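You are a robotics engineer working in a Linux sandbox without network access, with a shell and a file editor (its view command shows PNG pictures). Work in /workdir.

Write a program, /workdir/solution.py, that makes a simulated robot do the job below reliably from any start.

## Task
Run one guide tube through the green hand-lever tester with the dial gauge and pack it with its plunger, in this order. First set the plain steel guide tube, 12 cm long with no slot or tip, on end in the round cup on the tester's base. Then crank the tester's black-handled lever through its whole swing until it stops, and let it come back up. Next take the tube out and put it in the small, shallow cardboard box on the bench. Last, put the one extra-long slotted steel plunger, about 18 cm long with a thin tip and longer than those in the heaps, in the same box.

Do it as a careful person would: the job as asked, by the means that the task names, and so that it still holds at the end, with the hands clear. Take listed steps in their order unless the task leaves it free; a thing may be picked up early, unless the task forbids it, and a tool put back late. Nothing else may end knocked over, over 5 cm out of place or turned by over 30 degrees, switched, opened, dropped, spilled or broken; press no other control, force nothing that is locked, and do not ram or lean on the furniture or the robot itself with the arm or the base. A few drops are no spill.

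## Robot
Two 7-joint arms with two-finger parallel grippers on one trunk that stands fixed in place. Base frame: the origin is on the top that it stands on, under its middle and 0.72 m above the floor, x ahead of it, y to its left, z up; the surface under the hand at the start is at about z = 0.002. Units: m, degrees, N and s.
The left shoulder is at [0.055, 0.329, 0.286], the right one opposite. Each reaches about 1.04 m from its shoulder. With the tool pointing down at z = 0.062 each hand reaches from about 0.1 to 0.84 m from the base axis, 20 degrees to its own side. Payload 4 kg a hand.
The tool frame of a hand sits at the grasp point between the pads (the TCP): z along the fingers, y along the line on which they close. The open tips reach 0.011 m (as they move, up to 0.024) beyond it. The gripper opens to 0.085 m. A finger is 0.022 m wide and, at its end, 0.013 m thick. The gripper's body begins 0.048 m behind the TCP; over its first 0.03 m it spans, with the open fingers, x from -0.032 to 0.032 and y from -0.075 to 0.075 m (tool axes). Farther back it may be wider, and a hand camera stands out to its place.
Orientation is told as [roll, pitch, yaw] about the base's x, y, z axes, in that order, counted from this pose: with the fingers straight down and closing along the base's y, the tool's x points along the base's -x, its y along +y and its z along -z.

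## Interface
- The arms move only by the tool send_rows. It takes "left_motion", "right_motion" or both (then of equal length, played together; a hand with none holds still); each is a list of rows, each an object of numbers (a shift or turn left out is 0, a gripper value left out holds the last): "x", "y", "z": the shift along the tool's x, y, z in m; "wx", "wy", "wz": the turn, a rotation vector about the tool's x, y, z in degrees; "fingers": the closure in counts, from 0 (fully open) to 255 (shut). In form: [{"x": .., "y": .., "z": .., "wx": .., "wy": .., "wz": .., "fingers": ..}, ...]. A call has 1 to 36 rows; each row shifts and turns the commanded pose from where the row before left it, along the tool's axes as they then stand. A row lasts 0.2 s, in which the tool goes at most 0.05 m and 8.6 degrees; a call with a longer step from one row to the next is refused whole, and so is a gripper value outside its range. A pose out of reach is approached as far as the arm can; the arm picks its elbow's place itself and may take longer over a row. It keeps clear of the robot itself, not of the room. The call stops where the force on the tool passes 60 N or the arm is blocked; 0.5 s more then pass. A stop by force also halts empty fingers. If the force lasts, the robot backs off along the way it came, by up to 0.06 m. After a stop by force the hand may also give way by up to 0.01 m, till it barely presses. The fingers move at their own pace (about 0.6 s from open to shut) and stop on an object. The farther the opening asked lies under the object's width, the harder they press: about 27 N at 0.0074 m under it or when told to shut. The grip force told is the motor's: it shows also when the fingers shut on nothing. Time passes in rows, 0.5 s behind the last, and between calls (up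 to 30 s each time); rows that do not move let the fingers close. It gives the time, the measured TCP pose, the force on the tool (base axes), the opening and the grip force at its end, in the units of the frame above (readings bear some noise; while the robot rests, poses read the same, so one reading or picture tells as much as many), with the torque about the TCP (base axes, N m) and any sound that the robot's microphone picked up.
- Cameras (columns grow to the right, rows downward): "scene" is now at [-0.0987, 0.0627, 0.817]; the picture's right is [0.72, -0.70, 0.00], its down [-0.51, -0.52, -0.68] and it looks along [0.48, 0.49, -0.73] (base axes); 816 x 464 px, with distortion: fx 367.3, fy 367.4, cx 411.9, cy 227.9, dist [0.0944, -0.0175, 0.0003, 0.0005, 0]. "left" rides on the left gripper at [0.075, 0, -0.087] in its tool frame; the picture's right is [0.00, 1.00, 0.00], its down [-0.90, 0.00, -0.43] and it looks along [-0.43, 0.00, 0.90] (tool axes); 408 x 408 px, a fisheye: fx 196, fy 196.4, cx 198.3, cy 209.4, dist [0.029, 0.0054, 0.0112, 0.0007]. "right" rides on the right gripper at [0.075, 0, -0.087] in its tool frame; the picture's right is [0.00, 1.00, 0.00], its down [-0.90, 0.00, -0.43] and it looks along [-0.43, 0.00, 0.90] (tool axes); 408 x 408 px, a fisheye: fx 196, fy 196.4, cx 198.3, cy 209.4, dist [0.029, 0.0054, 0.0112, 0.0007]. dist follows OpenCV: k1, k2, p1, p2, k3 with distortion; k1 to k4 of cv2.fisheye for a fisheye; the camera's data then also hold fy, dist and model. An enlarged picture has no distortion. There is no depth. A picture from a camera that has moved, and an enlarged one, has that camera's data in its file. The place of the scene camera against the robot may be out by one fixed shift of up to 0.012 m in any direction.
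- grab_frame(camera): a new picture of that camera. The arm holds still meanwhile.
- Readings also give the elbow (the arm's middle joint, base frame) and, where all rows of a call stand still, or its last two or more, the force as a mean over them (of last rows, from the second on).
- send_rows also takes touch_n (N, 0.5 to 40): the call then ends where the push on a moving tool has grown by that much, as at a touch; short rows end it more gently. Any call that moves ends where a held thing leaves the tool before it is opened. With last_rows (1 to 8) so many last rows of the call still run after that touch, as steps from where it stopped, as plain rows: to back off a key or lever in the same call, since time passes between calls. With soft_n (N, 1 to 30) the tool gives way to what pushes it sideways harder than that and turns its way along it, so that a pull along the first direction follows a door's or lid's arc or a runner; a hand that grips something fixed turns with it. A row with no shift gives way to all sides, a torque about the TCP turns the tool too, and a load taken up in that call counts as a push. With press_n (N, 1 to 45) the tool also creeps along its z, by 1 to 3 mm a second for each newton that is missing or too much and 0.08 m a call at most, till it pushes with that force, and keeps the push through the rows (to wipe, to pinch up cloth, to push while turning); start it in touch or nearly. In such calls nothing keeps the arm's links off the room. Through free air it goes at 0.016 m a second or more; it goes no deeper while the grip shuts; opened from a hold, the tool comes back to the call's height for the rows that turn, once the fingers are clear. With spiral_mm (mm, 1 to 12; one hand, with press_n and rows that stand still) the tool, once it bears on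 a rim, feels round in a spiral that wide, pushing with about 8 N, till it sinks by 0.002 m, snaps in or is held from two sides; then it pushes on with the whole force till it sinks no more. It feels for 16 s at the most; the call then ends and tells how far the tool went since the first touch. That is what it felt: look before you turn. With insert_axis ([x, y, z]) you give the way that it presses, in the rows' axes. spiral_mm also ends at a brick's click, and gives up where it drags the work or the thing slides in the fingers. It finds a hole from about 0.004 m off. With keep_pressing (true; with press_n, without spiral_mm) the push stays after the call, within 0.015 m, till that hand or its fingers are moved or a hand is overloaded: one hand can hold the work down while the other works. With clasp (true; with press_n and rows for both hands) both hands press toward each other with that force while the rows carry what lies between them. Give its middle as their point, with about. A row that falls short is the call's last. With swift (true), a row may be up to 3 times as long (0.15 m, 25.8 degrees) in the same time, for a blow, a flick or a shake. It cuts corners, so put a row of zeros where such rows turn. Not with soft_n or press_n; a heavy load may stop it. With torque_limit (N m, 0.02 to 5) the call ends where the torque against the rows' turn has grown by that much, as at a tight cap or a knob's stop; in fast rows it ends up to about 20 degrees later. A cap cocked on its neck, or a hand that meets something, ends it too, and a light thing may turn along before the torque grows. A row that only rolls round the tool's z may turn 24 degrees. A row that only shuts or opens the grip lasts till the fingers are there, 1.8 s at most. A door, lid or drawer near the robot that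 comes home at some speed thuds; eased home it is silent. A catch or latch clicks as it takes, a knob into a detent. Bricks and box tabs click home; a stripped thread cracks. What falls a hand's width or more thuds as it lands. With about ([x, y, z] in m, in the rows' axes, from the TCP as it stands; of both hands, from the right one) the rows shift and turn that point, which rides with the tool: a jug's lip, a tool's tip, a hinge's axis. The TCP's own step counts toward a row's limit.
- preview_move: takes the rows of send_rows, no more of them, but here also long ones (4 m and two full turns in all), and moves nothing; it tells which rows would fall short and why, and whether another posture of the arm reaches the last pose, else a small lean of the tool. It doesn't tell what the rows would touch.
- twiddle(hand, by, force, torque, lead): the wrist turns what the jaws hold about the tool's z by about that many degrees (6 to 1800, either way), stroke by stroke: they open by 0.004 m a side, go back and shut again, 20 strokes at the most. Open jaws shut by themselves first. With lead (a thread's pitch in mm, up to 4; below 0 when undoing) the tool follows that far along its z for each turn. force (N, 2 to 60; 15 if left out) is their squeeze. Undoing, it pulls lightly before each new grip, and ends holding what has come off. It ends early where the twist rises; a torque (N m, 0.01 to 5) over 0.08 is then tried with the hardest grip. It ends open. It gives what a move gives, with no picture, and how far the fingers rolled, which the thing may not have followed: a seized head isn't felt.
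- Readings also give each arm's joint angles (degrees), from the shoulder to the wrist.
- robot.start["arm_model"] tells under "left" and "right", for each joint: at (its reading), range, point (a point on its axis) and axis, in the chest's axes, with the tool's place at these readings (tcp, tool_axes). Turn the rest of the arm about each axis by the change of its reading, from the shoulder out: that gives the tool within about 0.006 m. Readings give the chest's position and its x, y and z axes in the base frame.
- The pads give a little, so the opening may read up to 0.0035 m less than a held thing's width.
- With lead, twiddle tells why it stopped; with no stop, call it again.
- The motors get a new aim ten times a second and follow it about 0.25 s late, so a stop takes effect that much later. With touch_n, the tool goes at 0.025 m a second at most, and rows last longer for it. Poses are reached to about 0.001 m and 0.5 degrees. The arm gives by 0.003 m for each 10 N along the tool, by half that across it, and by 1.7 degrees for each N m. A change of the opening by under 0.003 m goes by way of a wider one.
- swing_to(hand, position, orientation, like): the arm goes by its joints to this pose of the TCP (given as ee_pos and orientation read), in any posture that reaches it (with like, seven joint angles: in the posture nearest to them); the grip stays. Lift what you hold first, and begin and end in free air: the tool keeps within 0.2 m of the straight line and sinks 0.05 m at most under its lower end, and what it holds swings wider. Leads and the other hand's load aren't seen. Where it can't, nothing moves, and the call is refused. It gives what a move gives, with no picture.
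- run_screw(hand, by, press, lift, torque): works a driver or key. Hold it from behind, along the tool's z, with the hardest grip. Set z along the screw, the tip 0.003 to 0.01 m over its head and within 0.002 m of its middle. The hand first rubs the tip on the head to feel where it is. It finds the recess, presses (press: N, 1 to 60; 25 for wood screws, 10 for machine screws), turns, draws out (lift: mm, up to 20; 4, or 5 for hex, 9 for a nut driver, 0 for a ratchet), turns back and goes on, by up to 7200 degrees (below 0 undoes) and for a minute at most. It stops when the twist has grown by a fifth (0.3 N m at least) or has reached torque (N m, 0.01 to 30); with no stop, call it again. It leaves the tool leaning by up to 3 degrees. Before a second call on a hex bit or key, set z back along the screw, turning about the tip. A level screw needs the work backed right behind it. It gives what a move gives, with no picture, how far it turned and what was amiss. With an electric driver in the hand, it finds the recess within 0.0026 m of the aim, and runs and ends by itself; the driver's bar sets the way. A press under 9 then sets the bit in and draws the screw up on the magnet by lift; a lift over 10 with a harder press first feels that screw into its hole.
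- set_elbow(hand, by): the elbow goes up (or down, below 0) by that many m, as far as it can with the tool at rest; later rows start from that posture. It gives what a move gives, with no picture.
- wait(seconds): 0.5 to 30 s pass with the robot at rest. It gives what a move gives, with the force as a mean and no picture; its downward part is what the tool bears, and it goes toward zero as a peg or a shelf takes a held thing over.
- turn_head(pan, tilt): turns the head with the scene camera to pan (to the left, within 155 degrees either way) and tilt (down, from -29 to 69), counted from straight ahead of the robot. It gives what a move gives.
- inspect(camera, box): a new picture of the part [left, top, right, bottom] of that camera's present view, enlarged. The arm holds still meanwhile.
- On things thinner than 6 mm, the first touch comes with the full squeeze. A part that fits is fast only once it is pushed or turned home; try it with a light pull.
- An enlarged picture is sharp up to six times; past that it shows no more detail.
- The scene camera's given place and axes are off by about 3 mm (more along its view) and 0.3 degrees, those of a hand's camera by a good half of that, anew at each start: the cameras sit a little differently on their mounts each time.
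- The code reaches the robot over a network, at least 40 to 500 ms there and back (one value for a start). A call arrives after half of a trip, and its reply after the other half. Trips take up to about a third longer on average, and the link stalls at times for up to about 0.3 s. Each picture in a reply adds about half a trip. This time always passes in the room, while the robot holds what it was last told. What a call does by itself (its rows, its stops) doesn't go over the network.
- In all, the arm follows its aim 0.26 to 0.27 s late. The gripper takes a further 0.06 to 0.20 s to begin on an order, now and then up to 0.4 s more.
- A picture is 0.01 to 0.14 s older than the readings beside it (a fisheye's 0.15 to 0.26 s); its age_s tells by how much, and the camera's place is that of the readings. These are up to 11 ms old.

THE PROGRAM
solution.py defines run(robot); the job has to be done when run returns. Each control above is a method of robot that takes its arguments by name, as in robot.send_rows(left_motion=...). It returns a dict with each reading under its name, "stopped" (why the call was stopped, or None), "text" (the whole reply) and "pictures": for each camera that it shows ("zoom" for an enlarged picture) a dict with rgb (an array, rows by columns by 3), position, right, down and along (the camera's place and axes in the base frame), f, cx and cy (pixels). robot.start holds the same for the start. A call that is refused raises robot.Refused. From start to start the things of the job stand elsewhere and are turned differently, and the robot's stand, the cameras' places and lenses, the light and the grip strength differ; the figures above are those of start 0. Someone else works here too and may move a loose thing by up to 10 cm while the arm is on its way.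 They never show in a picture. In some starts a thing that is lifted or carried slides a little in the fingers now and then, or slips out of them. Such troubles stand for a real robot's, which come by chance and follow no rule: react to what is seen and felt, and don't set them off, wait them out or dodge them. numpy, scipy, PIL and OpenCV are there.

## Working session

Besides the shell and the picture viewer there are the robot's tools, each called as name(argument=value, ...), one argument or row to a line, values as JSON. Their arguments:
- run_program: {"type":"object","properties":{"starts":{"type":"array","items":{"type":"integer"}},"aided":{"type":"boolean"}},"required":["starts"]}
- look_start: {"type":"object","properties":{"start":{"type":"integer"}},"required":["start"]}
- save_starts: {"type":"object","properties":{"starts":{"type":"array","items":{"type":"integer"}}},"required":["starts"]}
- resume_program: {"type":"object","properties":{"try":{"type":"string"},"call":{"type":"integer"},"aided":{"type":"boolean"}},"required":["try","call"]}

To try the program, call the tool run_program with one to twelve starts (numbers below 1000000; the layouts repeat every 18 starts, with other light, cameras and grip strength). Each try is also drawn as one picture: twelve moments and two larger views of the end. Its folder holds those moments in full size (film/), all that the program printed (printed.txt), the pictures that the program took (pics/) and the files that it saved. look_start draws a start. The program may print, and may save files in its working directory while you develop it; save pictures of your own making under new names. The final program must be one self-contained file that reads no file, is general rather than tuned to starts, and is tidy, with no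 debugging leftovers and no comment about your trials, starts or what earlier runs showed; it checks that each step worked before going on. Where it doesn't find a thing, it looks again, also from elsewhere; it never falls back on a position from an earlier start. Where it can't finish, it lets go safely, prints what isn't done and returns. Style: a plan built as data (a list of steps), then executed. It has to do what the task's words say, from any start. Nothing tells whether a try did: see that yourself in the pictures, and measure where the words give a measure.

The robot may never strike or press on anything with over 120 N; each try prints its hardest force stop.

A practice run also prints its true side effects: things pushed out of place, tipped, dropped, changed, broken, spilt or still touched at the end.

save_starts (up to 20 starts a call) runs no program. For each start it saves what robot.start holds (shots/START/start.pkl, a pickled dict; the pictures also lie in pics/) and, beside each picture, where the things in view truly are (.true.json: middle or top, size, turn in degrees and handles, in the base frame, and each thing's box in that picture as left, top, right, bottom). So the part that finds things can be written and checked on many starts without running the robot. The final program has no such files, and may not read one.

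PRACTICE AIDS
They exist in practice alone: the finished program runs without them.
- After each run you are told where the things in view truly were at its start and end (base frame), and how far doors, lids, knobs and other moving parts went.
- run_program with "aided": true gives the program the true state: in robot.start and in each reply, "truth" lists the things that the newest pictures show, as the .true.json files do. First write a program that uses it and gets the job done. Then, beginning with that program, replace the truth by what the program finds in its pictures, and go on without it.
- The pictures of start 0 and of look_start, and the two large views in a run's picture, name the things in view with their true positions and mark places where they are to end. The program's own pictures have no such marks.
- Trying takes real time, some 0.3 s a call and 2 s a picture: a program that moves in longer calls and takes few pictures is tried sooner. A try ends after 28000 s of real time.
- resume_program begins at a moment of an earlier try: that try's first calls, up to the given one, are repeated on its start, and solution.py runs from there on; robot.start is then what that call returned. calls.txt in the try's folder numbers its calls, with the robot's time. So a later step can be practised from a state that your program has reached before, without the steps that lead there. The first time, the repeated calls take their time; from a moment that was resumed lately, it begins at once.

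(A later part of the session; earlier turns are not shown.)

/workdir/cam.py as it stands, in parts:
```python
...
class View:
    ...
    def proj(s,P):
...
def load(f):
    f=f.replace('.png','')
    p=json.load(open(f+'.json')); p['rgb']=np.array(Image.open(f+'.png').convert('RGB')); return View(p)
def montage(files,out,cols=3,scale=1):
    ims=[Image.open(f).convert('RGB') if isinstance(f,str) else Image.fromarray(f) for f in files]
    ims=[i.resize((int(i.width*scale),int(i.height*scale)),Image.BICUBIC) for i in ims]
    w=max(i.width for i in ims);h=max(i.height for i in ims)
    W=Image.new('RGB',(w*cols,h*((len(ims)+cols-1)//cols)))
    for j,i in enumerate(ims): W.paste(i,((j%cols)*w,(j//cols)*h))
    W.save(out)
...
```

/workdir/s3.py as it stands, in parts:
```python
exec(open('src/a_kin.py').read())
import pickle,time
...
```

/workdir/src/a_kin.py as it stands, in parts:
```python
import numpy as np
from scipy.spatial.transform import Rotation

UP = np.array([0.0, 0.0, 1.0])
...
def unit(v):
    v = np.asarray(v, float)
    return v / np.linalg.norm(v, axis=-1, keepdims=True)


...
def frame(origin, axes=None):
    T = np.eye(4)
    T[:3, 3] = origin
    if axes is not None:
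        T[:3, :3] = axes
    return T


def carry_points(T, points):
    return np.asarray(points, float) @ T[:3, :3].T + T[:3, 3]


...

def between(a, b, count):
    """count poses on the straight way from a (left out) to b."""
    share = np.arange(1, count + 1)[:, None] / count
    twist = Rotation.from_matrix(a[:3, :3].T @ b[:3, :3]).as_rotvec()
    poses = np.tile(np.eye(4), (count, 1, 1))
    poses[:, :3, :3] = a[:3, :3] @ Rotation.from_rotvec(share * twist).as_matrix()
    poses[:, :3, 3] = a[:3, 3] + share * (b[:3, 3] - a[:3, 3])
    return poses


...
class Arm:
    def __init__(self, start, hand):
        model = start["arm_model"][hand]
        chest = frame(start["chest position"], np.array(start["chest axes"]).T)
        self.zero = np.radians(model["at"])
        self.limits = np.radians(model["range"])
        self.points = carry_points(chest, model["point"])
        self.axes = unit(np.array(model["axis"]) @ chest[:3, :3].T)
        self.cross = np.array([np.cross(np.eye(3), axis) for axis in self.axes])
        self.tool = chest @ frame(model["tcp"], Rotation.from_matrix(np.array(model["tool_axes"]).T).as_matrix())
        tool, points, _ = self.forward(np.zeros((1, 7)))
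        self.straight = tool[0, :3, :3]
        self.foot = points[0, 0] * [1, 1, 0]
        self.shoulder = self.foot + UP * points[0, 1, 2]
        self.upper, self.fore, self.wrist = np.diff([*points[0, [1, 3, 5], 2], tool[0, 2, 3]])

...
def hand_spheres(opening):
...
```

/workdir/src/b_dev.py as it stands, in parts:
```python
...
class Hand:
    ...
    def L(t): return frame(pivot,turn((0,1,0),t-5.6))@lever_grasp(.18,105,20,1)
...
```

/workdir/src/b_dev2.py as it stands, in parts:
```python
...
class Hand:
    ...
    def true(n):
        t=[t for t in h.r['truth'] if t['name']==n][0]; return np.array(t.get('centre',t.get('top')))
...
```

```bash
cd /workdir; cat runs/006_start0/printed.txt | cut -c1-170 | head -120
```

```text
 0.0 [0.3739, 0.3353, 0.3904] [0.0, -0.1, 0.0] w 0.0854 0.0 None {'arm_model': {'left': {'at': [-105.97, -12.75, -85.37, 89.82, -12.76, 91.09, -159.53], 'range': [[-175.0
       guide tube ([0.291, 0.21, 0.007], 90.0, 90) in tool [ 0.0836 -0.1253  0.3833]
       pack box ([0.559, 0.35, 0.004], -112.0, None) in tool [-0.1844  0.0147  0.3867]
       long plunger ([0.18, 0.243, 0.01], -90.0, 90) in tool [ 0.1946 -0.0923  0.3801]
swing 13.4 [0.3742, 0.3285, 0.3912] [0.2, -0.1, 89.1] w 0.0854 0.1 None {}
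swing 16.3 [0.3128, 0.2095, 0.1176] [-0.2, 20.1, -0.2] w 0.0854 0.1 None {}
grip 17.5 [0.3129, 0.2096, 0.1176] [-0.2, 20.1, -0.2] w 0.0454 0.1 None {}
glide 19.6 [0.3125, 0.2107, 0.0471] [0.2, 19.8, 0.0] w 0.0454 0.1 None {}
glide 22.0 [0.314, 0.2099, 0.028] [0.0, 20.1, 0.2] w 0.0454 0.0 None {}
grip 23.3 [0.3141, 0.2099, 0.0281] [0.0, 20.1, 0.1] w 0.0146 27.0 None {}
glide 25.3 [0.3111, 0.2096, 0.0878] [0.0, 20.1, 0.2] w 0.0146 26.6 None {}
       guide tube ([0.288, 0.21, 0.067], 90.0, 90) in tool [0.0145 0.0005 0.0275]
glide 29.7 [0.3319, 0.3149, 0.1503] [-0.1, -20.2, 70.1] w 0.0146 27.0 None {}
       guide tube ([0.331, 0.311, 0.119], -137.0, 130) in tool [ 0.0145 -0.0004  0.028 ]
glide 33.6 [0.3626, 0.4256, 0.1616] [0.5, -70.1, 114.2] w 0.0146 26.9 None {}
       guide tube ([0.354, 0.445, 0.139], -83.0, 180) in tool [ 0.014  -0.0003  0.0276]
glide 36.2 [0.3182, 0.5149, 0.1632] [0.4, -70.1, 114.8] w 0.0146 26.2 None {}
       guide tube ([0.309, 0.534, 0.14], -83.0, 180) in tool [0.0146 0.0001 0.0278]
glide 38.7 [0.3185, 0.5163, 0.1319] [-0.1, -69.7, 115.3] w 0.0146 26.8 None {}
       guide tube ([0.31, 0.535, 0.109], -83.0, 180) in tool [ 0.0144 -0.0003  0.0272]
glide 42.2 [0.3189, 0.5157, 0.1207] [0.2, -70.2, 115.0] w 0.0146 27.2 stopped in row 15 (left hand): the force on the tool changed by as much as was asked; the commanded 
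       guide tube ([0.31, 0.535, 0.098], -83.0, 180) in tool [ 0.0142 -0.0002  0.0277]
grip 43.2 [0.3188, 0.5156, 0.1205] [0.2, -70.2, 115.0] w 0.0305 0.0 None {}
grip 44.4 [0.3188, 0.5156, 0.1205] [0.2, -70.2, 115.0] w 0.0603 0.1 None {}
glide 46.8 [0.3605, 0.4243, 0.18] [0.2, -70.1, 114.9] w 0.0603 0.0 None {}
glide 49.5 [0.3205, 0.5151, 0.1206] [0.1, -70.1, 115.0] w 0.0603 0.1 None {}
grip 50.7 [0.3204, 0.5152, 0.1207] [0.0, -70.1, 115.1] w 0.0142 27.0 None {}
       guide tube ([0.311, 0.536, 0.098], -83.0, 179) in tool [ 0.0136 -0.0003  0.0292]
glide 52.5 [0.3187, 0.5159, 0.1641] [0.1, -70.1, 115.0] w 0.0142 26.6 None {}
       guide tube ([0.309, 0.536, 0.141], -83.0, 179) in tool [0.0141 0.0002 0.0288]
glide 54.9 [0.3629, 0.4248, 0.1615] [0.1, -70.1, 115.0] w 0.0142 26.6 None {}
       guide tube ([0.353, 0.445, 0.139], -83.0, 179) in tool [0.0135 0.0004 0.0288]
glide 58.6 [0.409, 0.367, 0.2001] [0.2, -20.1, 149.9] w 0.0142 26.5 None {}
       guide tube ([0.411, 0.365, 0.168], -57.0, 130) in tool [0.0136 0.0006 0.0292]
glide 62.0 [0.5582, 0.3471, 0.1327] [-0.2, 20.1, 179.5] w 0.0142 27.2 None {}
       guide tube ([0.581, 0.347, 0.11], -92.0, 90) in tool [0.0136 0.     0.0292]
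glide 64.4 [0.5403, 0.3516, 0.0576] [0.2, 20.4, -179.9] w 0.0142 26.7 None {}
       guide tube ([0.563, 0.351, 0.041], -124.0, 74) in tool [0.0155 0.0006 0.0235]
glide 66.7 [0.5397, 0.3507, 0.0443] [0.1, 19.9, -179.8] w 0.0142 26.7 stopped in row 8 (left hand): the force on the tool changed by as much as was asked; the commanded p
       guide tube ([0.561, 0.351, 0.028], -126.0, 73) in tool [ 0.0145 -0.0003  0.0226]
       pack box ([0.56, 0.35, 0.004], -112.0, None) in tool [0.0054 0.0007 0.0448]
grip 67.7 [0.5396, 0.3507, 0.0442] [0.1, 19.9, -179.8] w 0.0306 0.1 None {}
       guide tube ([0.56, 0.352, 0.011], -89.0, 90) in tool [ 0.0079 -0.0013  0.0382]
glide 70.5 [0.5365, 0.3506, 0.2005] [-0.1, 10.1, -179.8] w 0.0306 0.1 None {}
swing 75.8 [0.3744, 0.3287, 0.3917] [0.1, -0.2, 89.0] w 0.0306 0.1 None {}
swing 79.3 [0.1799, 0.135, 0.0979] [0.1, 40.3, -89.9] w 0.0306 0.0 None {}
grip 80.4 [0.1799, 0.1348, 0.0979] [-0.1, 40.0, -90.0] w 0.0402 0.0 None {}
glide 82.3 [0.1784, 0.1803, 0.0448] [-0.1, 40.0, -90.0] w 0.0402 0.0 None {}
glide 84.9 [0.1816, 0.1938, 0.028] [-0.1, 40.0, -90.0] w 0.0402 0.0 None {}
grip 85.9 [0.1816, 0.1938, 0.0281] [-0.1, 40.0, -90.0] w 0.0203 26.4 None {}
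       long plunger ([0.182, 0.243, 0.01], -180.0, 90) in tool [0.0261 0.0005 0.0455]
glide 87.9 [0.1807, 0.1537, 0.0744] [0.3, 40.1, -90.2] w 0.0203 26.8 None {}
       long plunger ([0.181, 0.203, 0.057], 176.0, 90) in tool [ 0.0265 -0.0001  0.0451]
glide 90.7 [0.2991, 0.1932, 0.1092] [0.1, 40.0, -89.7] w 0.0203 27.0 None {}
       long plunger ([0.299, 0.242, 0.089], -98.0, 92) in tool [0.0244 0.0001 0.0468]
glide 93.0 [0.4171, 0.2401, 0.1644] [0.1, 40.0, -89.7] w 0.0203 26.0 None {'left hand out of reach, approached as far as the arm can': 'row 8 (row 8: joint 6, 7 at its en
       long plunger ([0.417, 0.289, 0.144], -98.0, 92) in tool [0.0243 0.0001 0.0471]
```

```bash
cd /workdir; python3 -c "
from cam import *
import glob
F=[]
for s in (0,6,9):
    z=sorted(glob.glob('runs/006_start%d/pics/*_zoom.png'%s)); print(len(z)); F+=z[:5]
montage(F,'pics/m.png',5,0.95)
"
```

```text
12
12
12
```

View /workdir/pics/m.png

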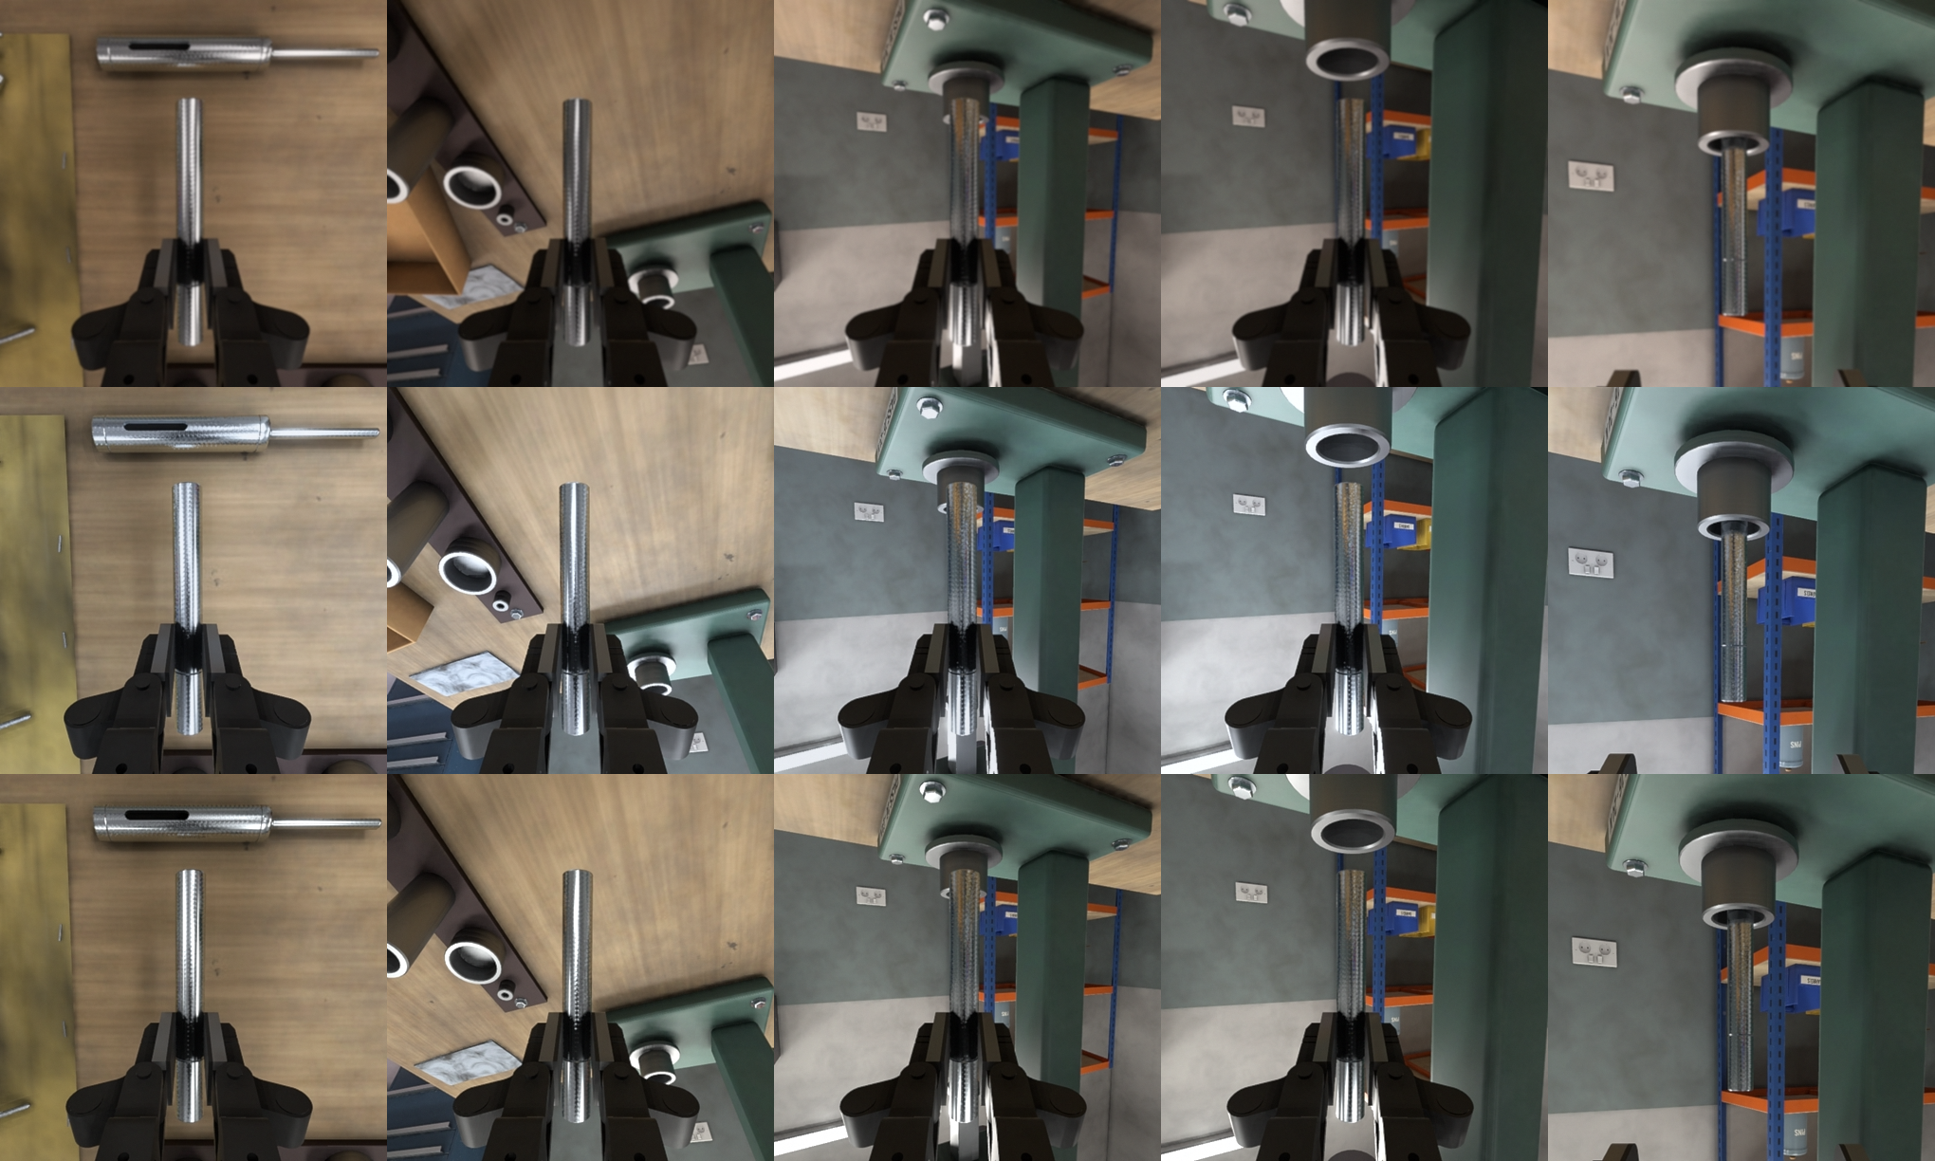

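```bash
cd /workdir; cat > t1.py <<'E'
from cam import *
import glob
np.set_printoptions(precision=2,suppress=True,linewidth=200)
cups={0:(.31,.535),6:(.31,.585),9:(.36,.535),2:(.31,.635)}
for s,(cx,cy) in cups.items():
    print('start',s)
    for f in sorted(glob.glob('runs/006_start%d/pics/*_left.png'%s)):
        v=load(f); L=np.log(cv2.GaussianBlur(v.rgb.astype(np.float32),(0,0),1)+8)
        F=np.dstack([L[...,2]-L[...,0],L[...,1]-(L[...,0]+L[...,2])/2,L.mean(2)])
        out=f[-12:-9]
        for name,c,w in (('wood',(cx-.05,cy-.16,0),.03),('green',(cx-.04,cy-.05,.022),.008),('strip',(cx+.102,cy-.165,.012),.003)):
            P=np.array(c)+np.random.uniform(-w,w,(200,3))*[1,1,0]
            uv=v.proj(P).round().astype(int); ok=(np.hypot(uv[:,0]-200,uv[:,1]-205)<200)&(uv[:,1]<240)&(uv.min(1)>=0)
            out+='  %s %s'%(name,np.median(F[uv[ok,1],uv[ok,0]],0) if ok.sum()>100 else ' '*18)
        print(out)
    if s==6: break
E
python3 t1.py; python3 -c "
from cam import *
import glob
z=sorted(glob.glob('runs/006_start6/pics/*_left.png'))
montage([z[i] for i in (1,2,3,8,11,12,13,14,15,16)],'pics/m.png',5,0.95)
"
```

```text
start 0
000  wood [-0.42  0.02  4.85]  green [0.07 0.12 4.55]  strip [-0.26 -0.08  4.18]
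003  wood [-0.41  0.02  4.83]  green [0.06 0.11 4.56]  strip [-0.31 -0.05  4.3 ]
006  wood [-0.39  0.02  4.79]  green [-0.02  0.05  4.84]  strip                   
010  wood [-0.36  0.02  4.9 ]  green                     strip                   
014  wood [-0.38  0.02  4.8 ]  green                     strip                   
017  wood [-0.39  0.02  4.9 ]  green [-0.02  0.06  4.94]  strip [-0.22 -0.08  4.29]
021  wood                     green [0.09 0.14 4.51]  strip                   
024  wood                     green [0.09 0.15 4.51]  strip                   
033  wood                     green [0.08 0.14 4.5 ]  strip                   
041  wood                     green [0.08 0.14 4.39]  strip                   
044  wood [-0.45  0.03  4.84]  green [0.06 0.13 4.48]  strip [-0.11 -0.03  4.49]
048  wood                     green                     strip                   
051  wood                     green                     strip                   
057  wood                     green                     strip                   
061  wood [-0.36  0.02  4.96]  green [-0.02  0.05  4.9 ]  strip [-0.19 -0.06  4.22]
069  wood [-0.35  0.02  4.9 ]  green [-0.02  0.05  4.87]  strip [-0.19 -0.06  4.18]
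072  wood [-0.39  0.02  4.84]  green [-0.01  0.06  4.86]  strip [-0.22 -0.08  4.21]
076  wood [-0.42  0.02  4.9 ]  green [0.06 0.12 4.6 ]  strip [-0.01 -0.01  5.2 ]
start 6
000  wood [-0.23  0.02  5.09]  green [0.22 0.12 4.85]  strip [-0.07 -0.08  4.42]
003  wood [-0.22  0.02  5.1 ]  green [0.2  0.11 4.9 ]  strip [-0.11 -0.06  4.52]
007  wood [-0.2   0.02  5.14]  green [0.12 0.05 5.23]  strip                   
011  wood [-0.18  0.01  5.21]  green                     strip                   
014  wood [-0.2   0.01  5.18]  green                     strip                   
018  wood [-0.2   0.02  5.18]  green [0.12 0.05 5.25]  strip [-0.05 -0.07  4.59]
022  wood                     green [0.25 0.15 4.88]  strip                   
026  wood                     green [0.27 0.16 4.71]  strip                   
035  wood                     green [0.25 0.15 4.78]  strip                   
042  wood                     green [0.25 0.15 4.83]  strip                   
046  wood [-0.26  0.03  5.1 ]  green [0.19 0.11 4.66]  strip [ 0.06 -0.01  5.23]
050  wood                     green                     strip                   
053  wood                     green                     strip                   
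059  wood                     green                     strip                   
063  wood [-0.18  0.01  5.24]  green [0.12 0.05 5.26]  strip [-0.02 -0.05  4.64]
071  wood [-0.17  0.01  5.23]  green [0.12 0.05 5.25]  strip [-0.02 -0.05  4.64]
075  wood [-0.2   0.02  5.07]  green [0.12 0.05 5.12]  strip [-0.05 -0.07  4.56]
078  wood [-0.23  0.02  5.1 ]  green [0.21 0.12 4.86]  strip [ 0.06 -0.    5.45]
```

View /workdir/pics/m.png

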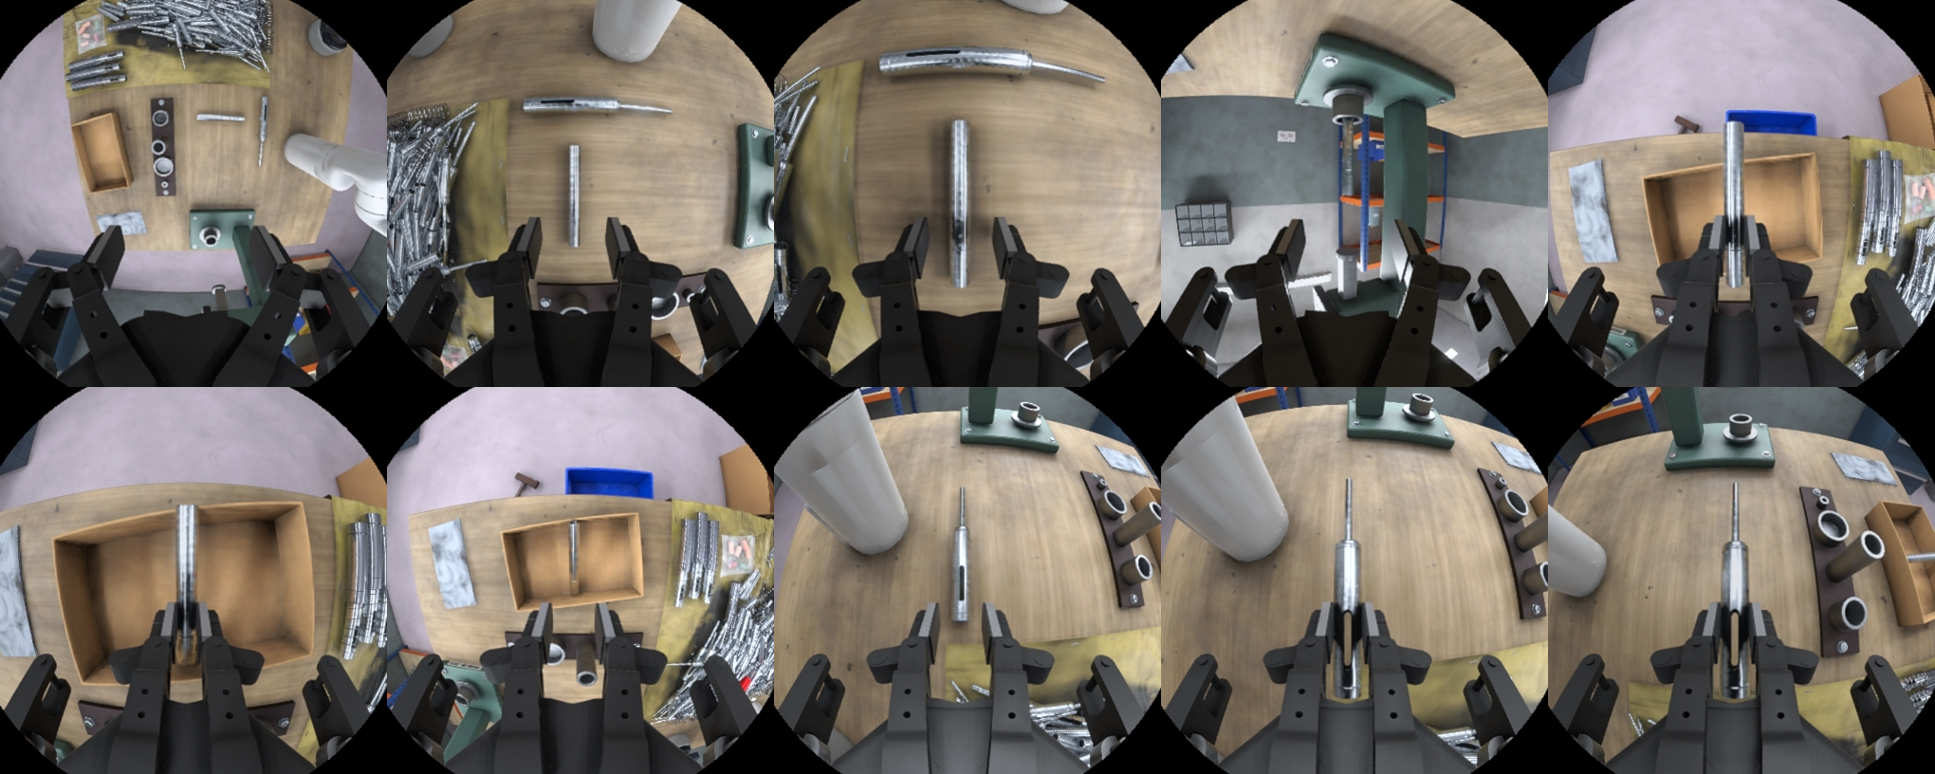

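```bash
cd /workdir; python3 - <<'E'
import re
s=open('src/a_kin.py').read()
s=s.replace("import numpy as np\nfrom scipy.spatial.transform import Rotation\n","import cv2\nimport numpy as np\nfrom scipy.spatial.transform import Rotation\n")
s=s.replace('''def between(a, b, count):''','''def level_frames(places):
    """Frames from rows of x, y, z, bearing, pitch: x along the bearing and raised by the pitch, y level, z below."""
    places = np.asarray(places, float)
    bearing, pitch = np.radians(places[..., 3]), np.radians(places[..., 4:5])
    ahead = np.stack([np.cos(bearing), np.sin(bearing), 0 * bearing], -1)
    T = np.zeros(places.shape[:-1] + (4, 4))
    T[..., :3, 0] = np.cos(pitch) * ahead + np.sin(pitch) * UP
    T[..., :3, 1] = np.cross(ahead, UP)
    T[..., :3, 2] = np.sin(pitch) * ahead - np.cos(pitch) * UP
    T[..., :3, 3], T[..., 3, 3] = places[..., :3], 1
    return T


def between(a, b, count):''')
s=s.replace('''    return np.asarray(points, float) @ T[:3, :3].T + T[:3, 3]''','''    points = np.asarray(points, float)
    moved = points @ np.swapaxes(T[..., :3, :3], -1, -2)
    return moved + (T[..., :3, 3] if T.ndim == 2 else T[..., None, :3, 3])''')
open('src/a_kin.py','w').write(s)
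E
cat > src/b_view.py <<'E'


def ramp(values, low, high):
    return np.clip((values - low) / (high - low), 0, 1)


def log_colour(rgb):
    """Blueness, greenness and lightness of each pixel."""
    r, g, b = np.moveaxis(np.log(rgb.astype(np.float32) + 8), -1, 0)
    return np.dstack([b - r, g - (r + b) / 2, (r + g + b) / 3])


class View:
    """A picture of the hand camera: its geometry, and its colours counted from those of the bench's wood."""

    def __init__(self, picture, tool, opening, wood=None):
        self.tool = tool
        self.eye = np.array(picture["position"], float)
        self.axes = np.array([picture["right"], picture["down"], picture["along"]], float)
        self.focal = np.array([picture["f"], picture.get("fy", picture["f"])])
        self.middle = np.array([picture["cx"], picture["cy"]])
        self.fisheye = picture["dist"] if picture.get("model") == "fisheye" else None
        self.colour = log_colour(picture["rgb"])
        self.open = self.unhidden(opening)
        if wood is None:
            ahead = Chart(tool[:3, 3], 0.15, 0.005, 0.0)
            wood = np.median(self.sample(self.colour, ahead.points), (0, 1))
        self.wood = wood
        self.colour -= wood
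        blue, green, light = np.moveaxis(cv2.GaussianBlur(self.colour, (0, 0), 0.7), -1, 0)
        self.light = light
        self.steel = ramp(blue, 0.05, 0.45) * ramp(green, 0.08, 0.03) * ramp(light, -1.6, -1.0)
        self.paint = ramp(blue, 0.15, 0.35) * ramp(green, 0.01, 0.07)
        self.card = ramp(blue, -0.08, -0.3) * ramp(green, 0.1, 0.05)
        self.dark = ramp(light, -0.2, -0.6) * ramp(blue, -0.2, -0.05)
        self.bare = (np.abs(blue) < 0.15) & (np.abs(green) < 0.05) & (light > -0.55)

    def project(self, points):
        x, y, z = np.moveaxis((points - self.eye) @ self.axes.T, -1, 0)
        if self.fisheye is None:
            scale = 1 / np.maximum(z, 1e-3)
        else:
            off = np.hypot(x, y) + 1e-9
            angle = np.arctan2(off, z)
            scale = angle * np.polyval([*self.fisheye[::-1], 1], angle * angle) / off
        return np.stack([x * scale, y * scale], -1) * self.focal + self.middle

    def sample(self, image, points):
        return pick(image, self.project(points))

    def unhidden(self, opening):
        """1 where the picture shows the room, 0 on the hand itself and outside the lens's circle."""
        mask = np.zeros(self.colour.shape[:2], np.uint8)
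        if self.fisheye is None:
            mask[3:-3, 3:-3] = 1
        else:
            cv2.circle(mask, tuple(self.middle.astype(int)), int(1.08 * self.focal[0]), 1, -1)
        spheres = hand_spheres(opening)
        spheres = spheres[spheres[:, 0] < 0.04]
        circle = np.linspace(0, 2 * np.pi, 16, endpoint=False)[:, None]
        for centre, radius in zip(carry_points(self.tool, spheres[:, :3]), spheres[:, 3]):
            sight = unit(centre - self.eye)
            if sight @ self.axes[2] > 0.3:
                side = unit(np.cross(sight, self.axes[1]))
                rim = centre + 1.1 * radius * (np.cos(circle) * side + np.sin(circle) * np.cross(sight, side))
                cv2.fillConvexPoly(mask, np.clip(self.project(rim), -9999, 9999).astype(np.int32), 0)
        return mask.astype(np.float32)


def pick(image, pixels):
    """The image's values at pixel places of any shape; 0 outside it."""
    flat = pixels.reshape(-1, 2).astype(np.float32)
    padded = np.zeros((-(-len(flat) // 1024) * 1024, 2), np.float32)
    padded[:len(flat)] = flat
    values = cv2.remap(image.astype(np.float32, copy=False), padded.reshape(-1, 1024, 2), None, cv2.INTER_LINEAR)
    return values.reshape(len(padded), -1)[:len(flat)].reshape(pixels.shape[:-1] + image.shape[2:])


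class Chart:
    """A square grid of level points around a middle: rows go along y, columns along x."""

    def __init__(self, middle, reach, step, height):
        ticks = step * np.arange(-round(reach / step), round(reach / step) + 1)
        x, y = np.meshgrid(middle[0] + ticks, middle[1] + ticks)
        self.points, self.step = np.dstack([x, y, np.full_like(x, height)]), step
E
cat > dev.py <<'E'
import glob,json,pickle,time,sys,os
from PIL import Image
from cam import montage
SRC=[f for f in sorted(glob.glob('/workdir/src/[a-y]_*.py')) if 'dev' not in f]
for f in SRC: exec(compile(open(f).read(),f,'exec'))
np.set_printoptions(precision=4,suppress=True,linewidth=200)
CAMERA=np.array([0.075,0,-0.087])
def pic(f):
    f=f.replace('.png',''); p=json.load(open(f+'.json')); p['rgb']=np.array(Image.open(f+'.png').convert('RGB')); return p
def tool_of(p):
    M=np.array([p['right'],p['down'],p['along']]).T
    A=np.array([[0,1,0],unit([-.9,0,-.43]),unit([-.43,0,.9])]).T
    R=Rotation.from_matrix(M@A.T).as_matrix(); return frame(np.array(p['position'])-R@CAMERA,R)
def view_of(f,opening=0.085,wood=None,tool=None):
    p=pic(f); v=View(p,tool_of(p) if tool is None else tool,opening,wood); v.rgb=p['rgb']; return v
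def truth_of(s): return {t['name']:t for t in json.load(open('/workdir/shots/%d/pics/000_left.true.json'%s))['things']}
def g8(x): return np.dstack([(np.clip(x,0,1)*255).astype(np.uint8)]*3) if x.ndim==2 else (np.clip(x,0,1)*255).astype(np.uint8)
E
mkdir -p old; mv src/b_dev*.py old/; cat > t2.py <<'E'
from dev import *
w=view_of('runs/006_start6/pics/000_left').wood
F=[]
for n,o in (('000',.085),('035',.06),('050',.014),('059',.03),('078',.02)):
    v=view_of('runs/006_start6/pics/%s_left'%n,o,w)
    F.append([g8(v.rgb/255*(0.6+0.4*v.open[...,None])+np.dstack([0*v.open,0*v.open,(1-v.open)*.3])),g8(np.dstack([v.card,v.paint,v.steel])),g8(np.dstack([v.dark,v.bare*.6,0*v.dark]))])
montage([f[k] for k in range(3) for f in F],'pics/m.png',5,0.9)
E
python3 t2.py
```

```text
(no output)
```

View /workdir/pics/m.png

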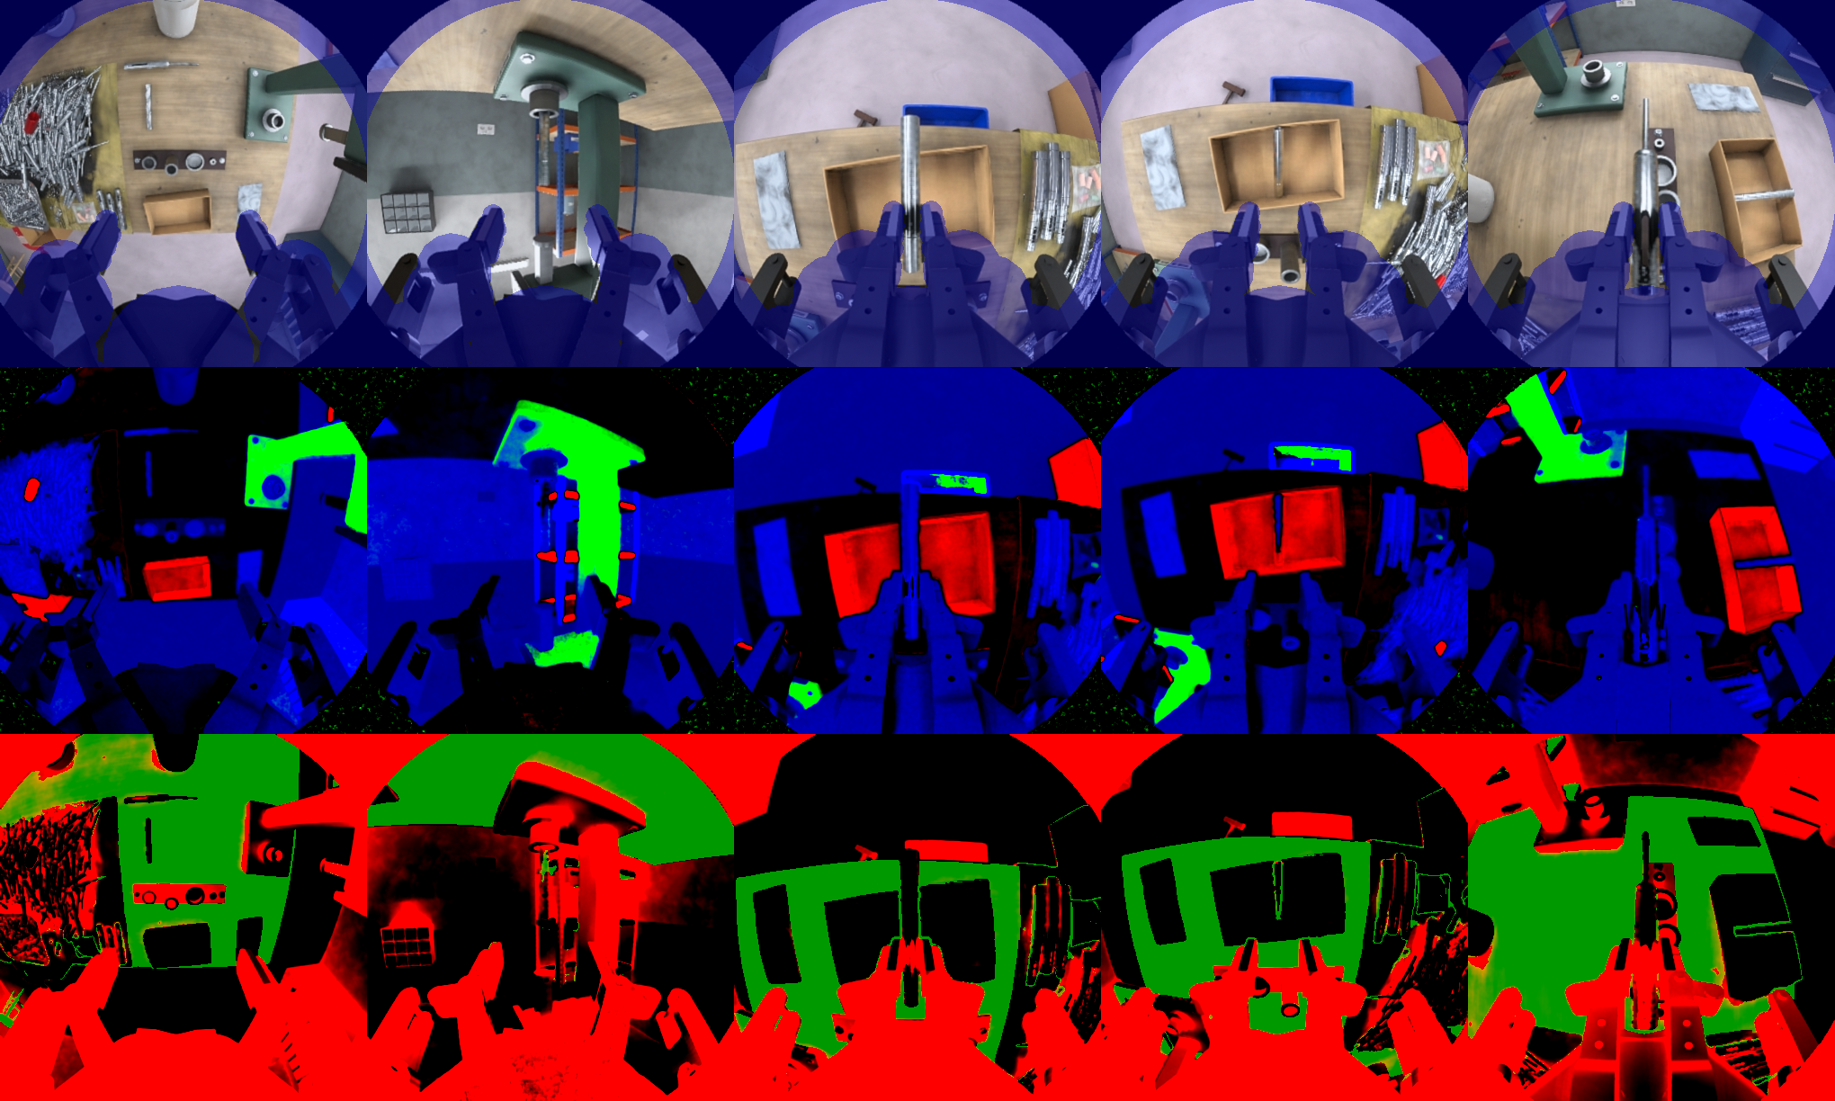

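```bash
cd /workdir; ls runs/006_start6/film; python3 -c "
from PIL import Image; import glob
for f in sorted(glob.glob('runs/006_start6/film/*.png'))[:3]: print(f,Image.open(f).size)
from cam import *
F=sorted(glob.glob('runs/006_start6/film/*.png'))
montage([F[i] for i in (2,3,7,8)],'pics/m.png',2,1)
"; ls runs/005_start1/pics/*scene* runs/004_start1/pics/*scene* runs/003_start1/pics/*scene*
```

```text
00_0s.png
01_19s.png
02_24s.png
03_35s.png
04_43s.png
05_56s.png
06_61s.png
07_75s.png
08_82s.png
09_97s.png
10_104s.png
11_114s.png
runs/006_start6/film/00_0s.png (640, 400)
runs/006_start6/film/01_19s.png (640, 400)
runs/006_start6/film/02_24s.png (640, 400)
runs/003_start1/pics/000_scene.json
runs/003_start1/pics/000_scene.png
runs/003_start1/pics/008_scene.json
runs/003_start1/pics/008_scene.png
runs/003_start1/pics/012_scene.json
runs/003_start1/pics/012_scene.png
runs/003_start1/pics/025_scene.json
runs/003_start1/pics/025_scene.png
runs/004_start1/pics/000_scene.json
runs/004_start1/pics/000_scene.png
runs/004_start1/pics/022_scene.json
runs/004_start1/pics/022_scene.png
runs/005_start1/pics/000_scene.json
runs/005_start1/pics/000_scene.png
runs/005_start1/pics/072_scene.json
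runs/005_start1/pics/072_scene.png
```

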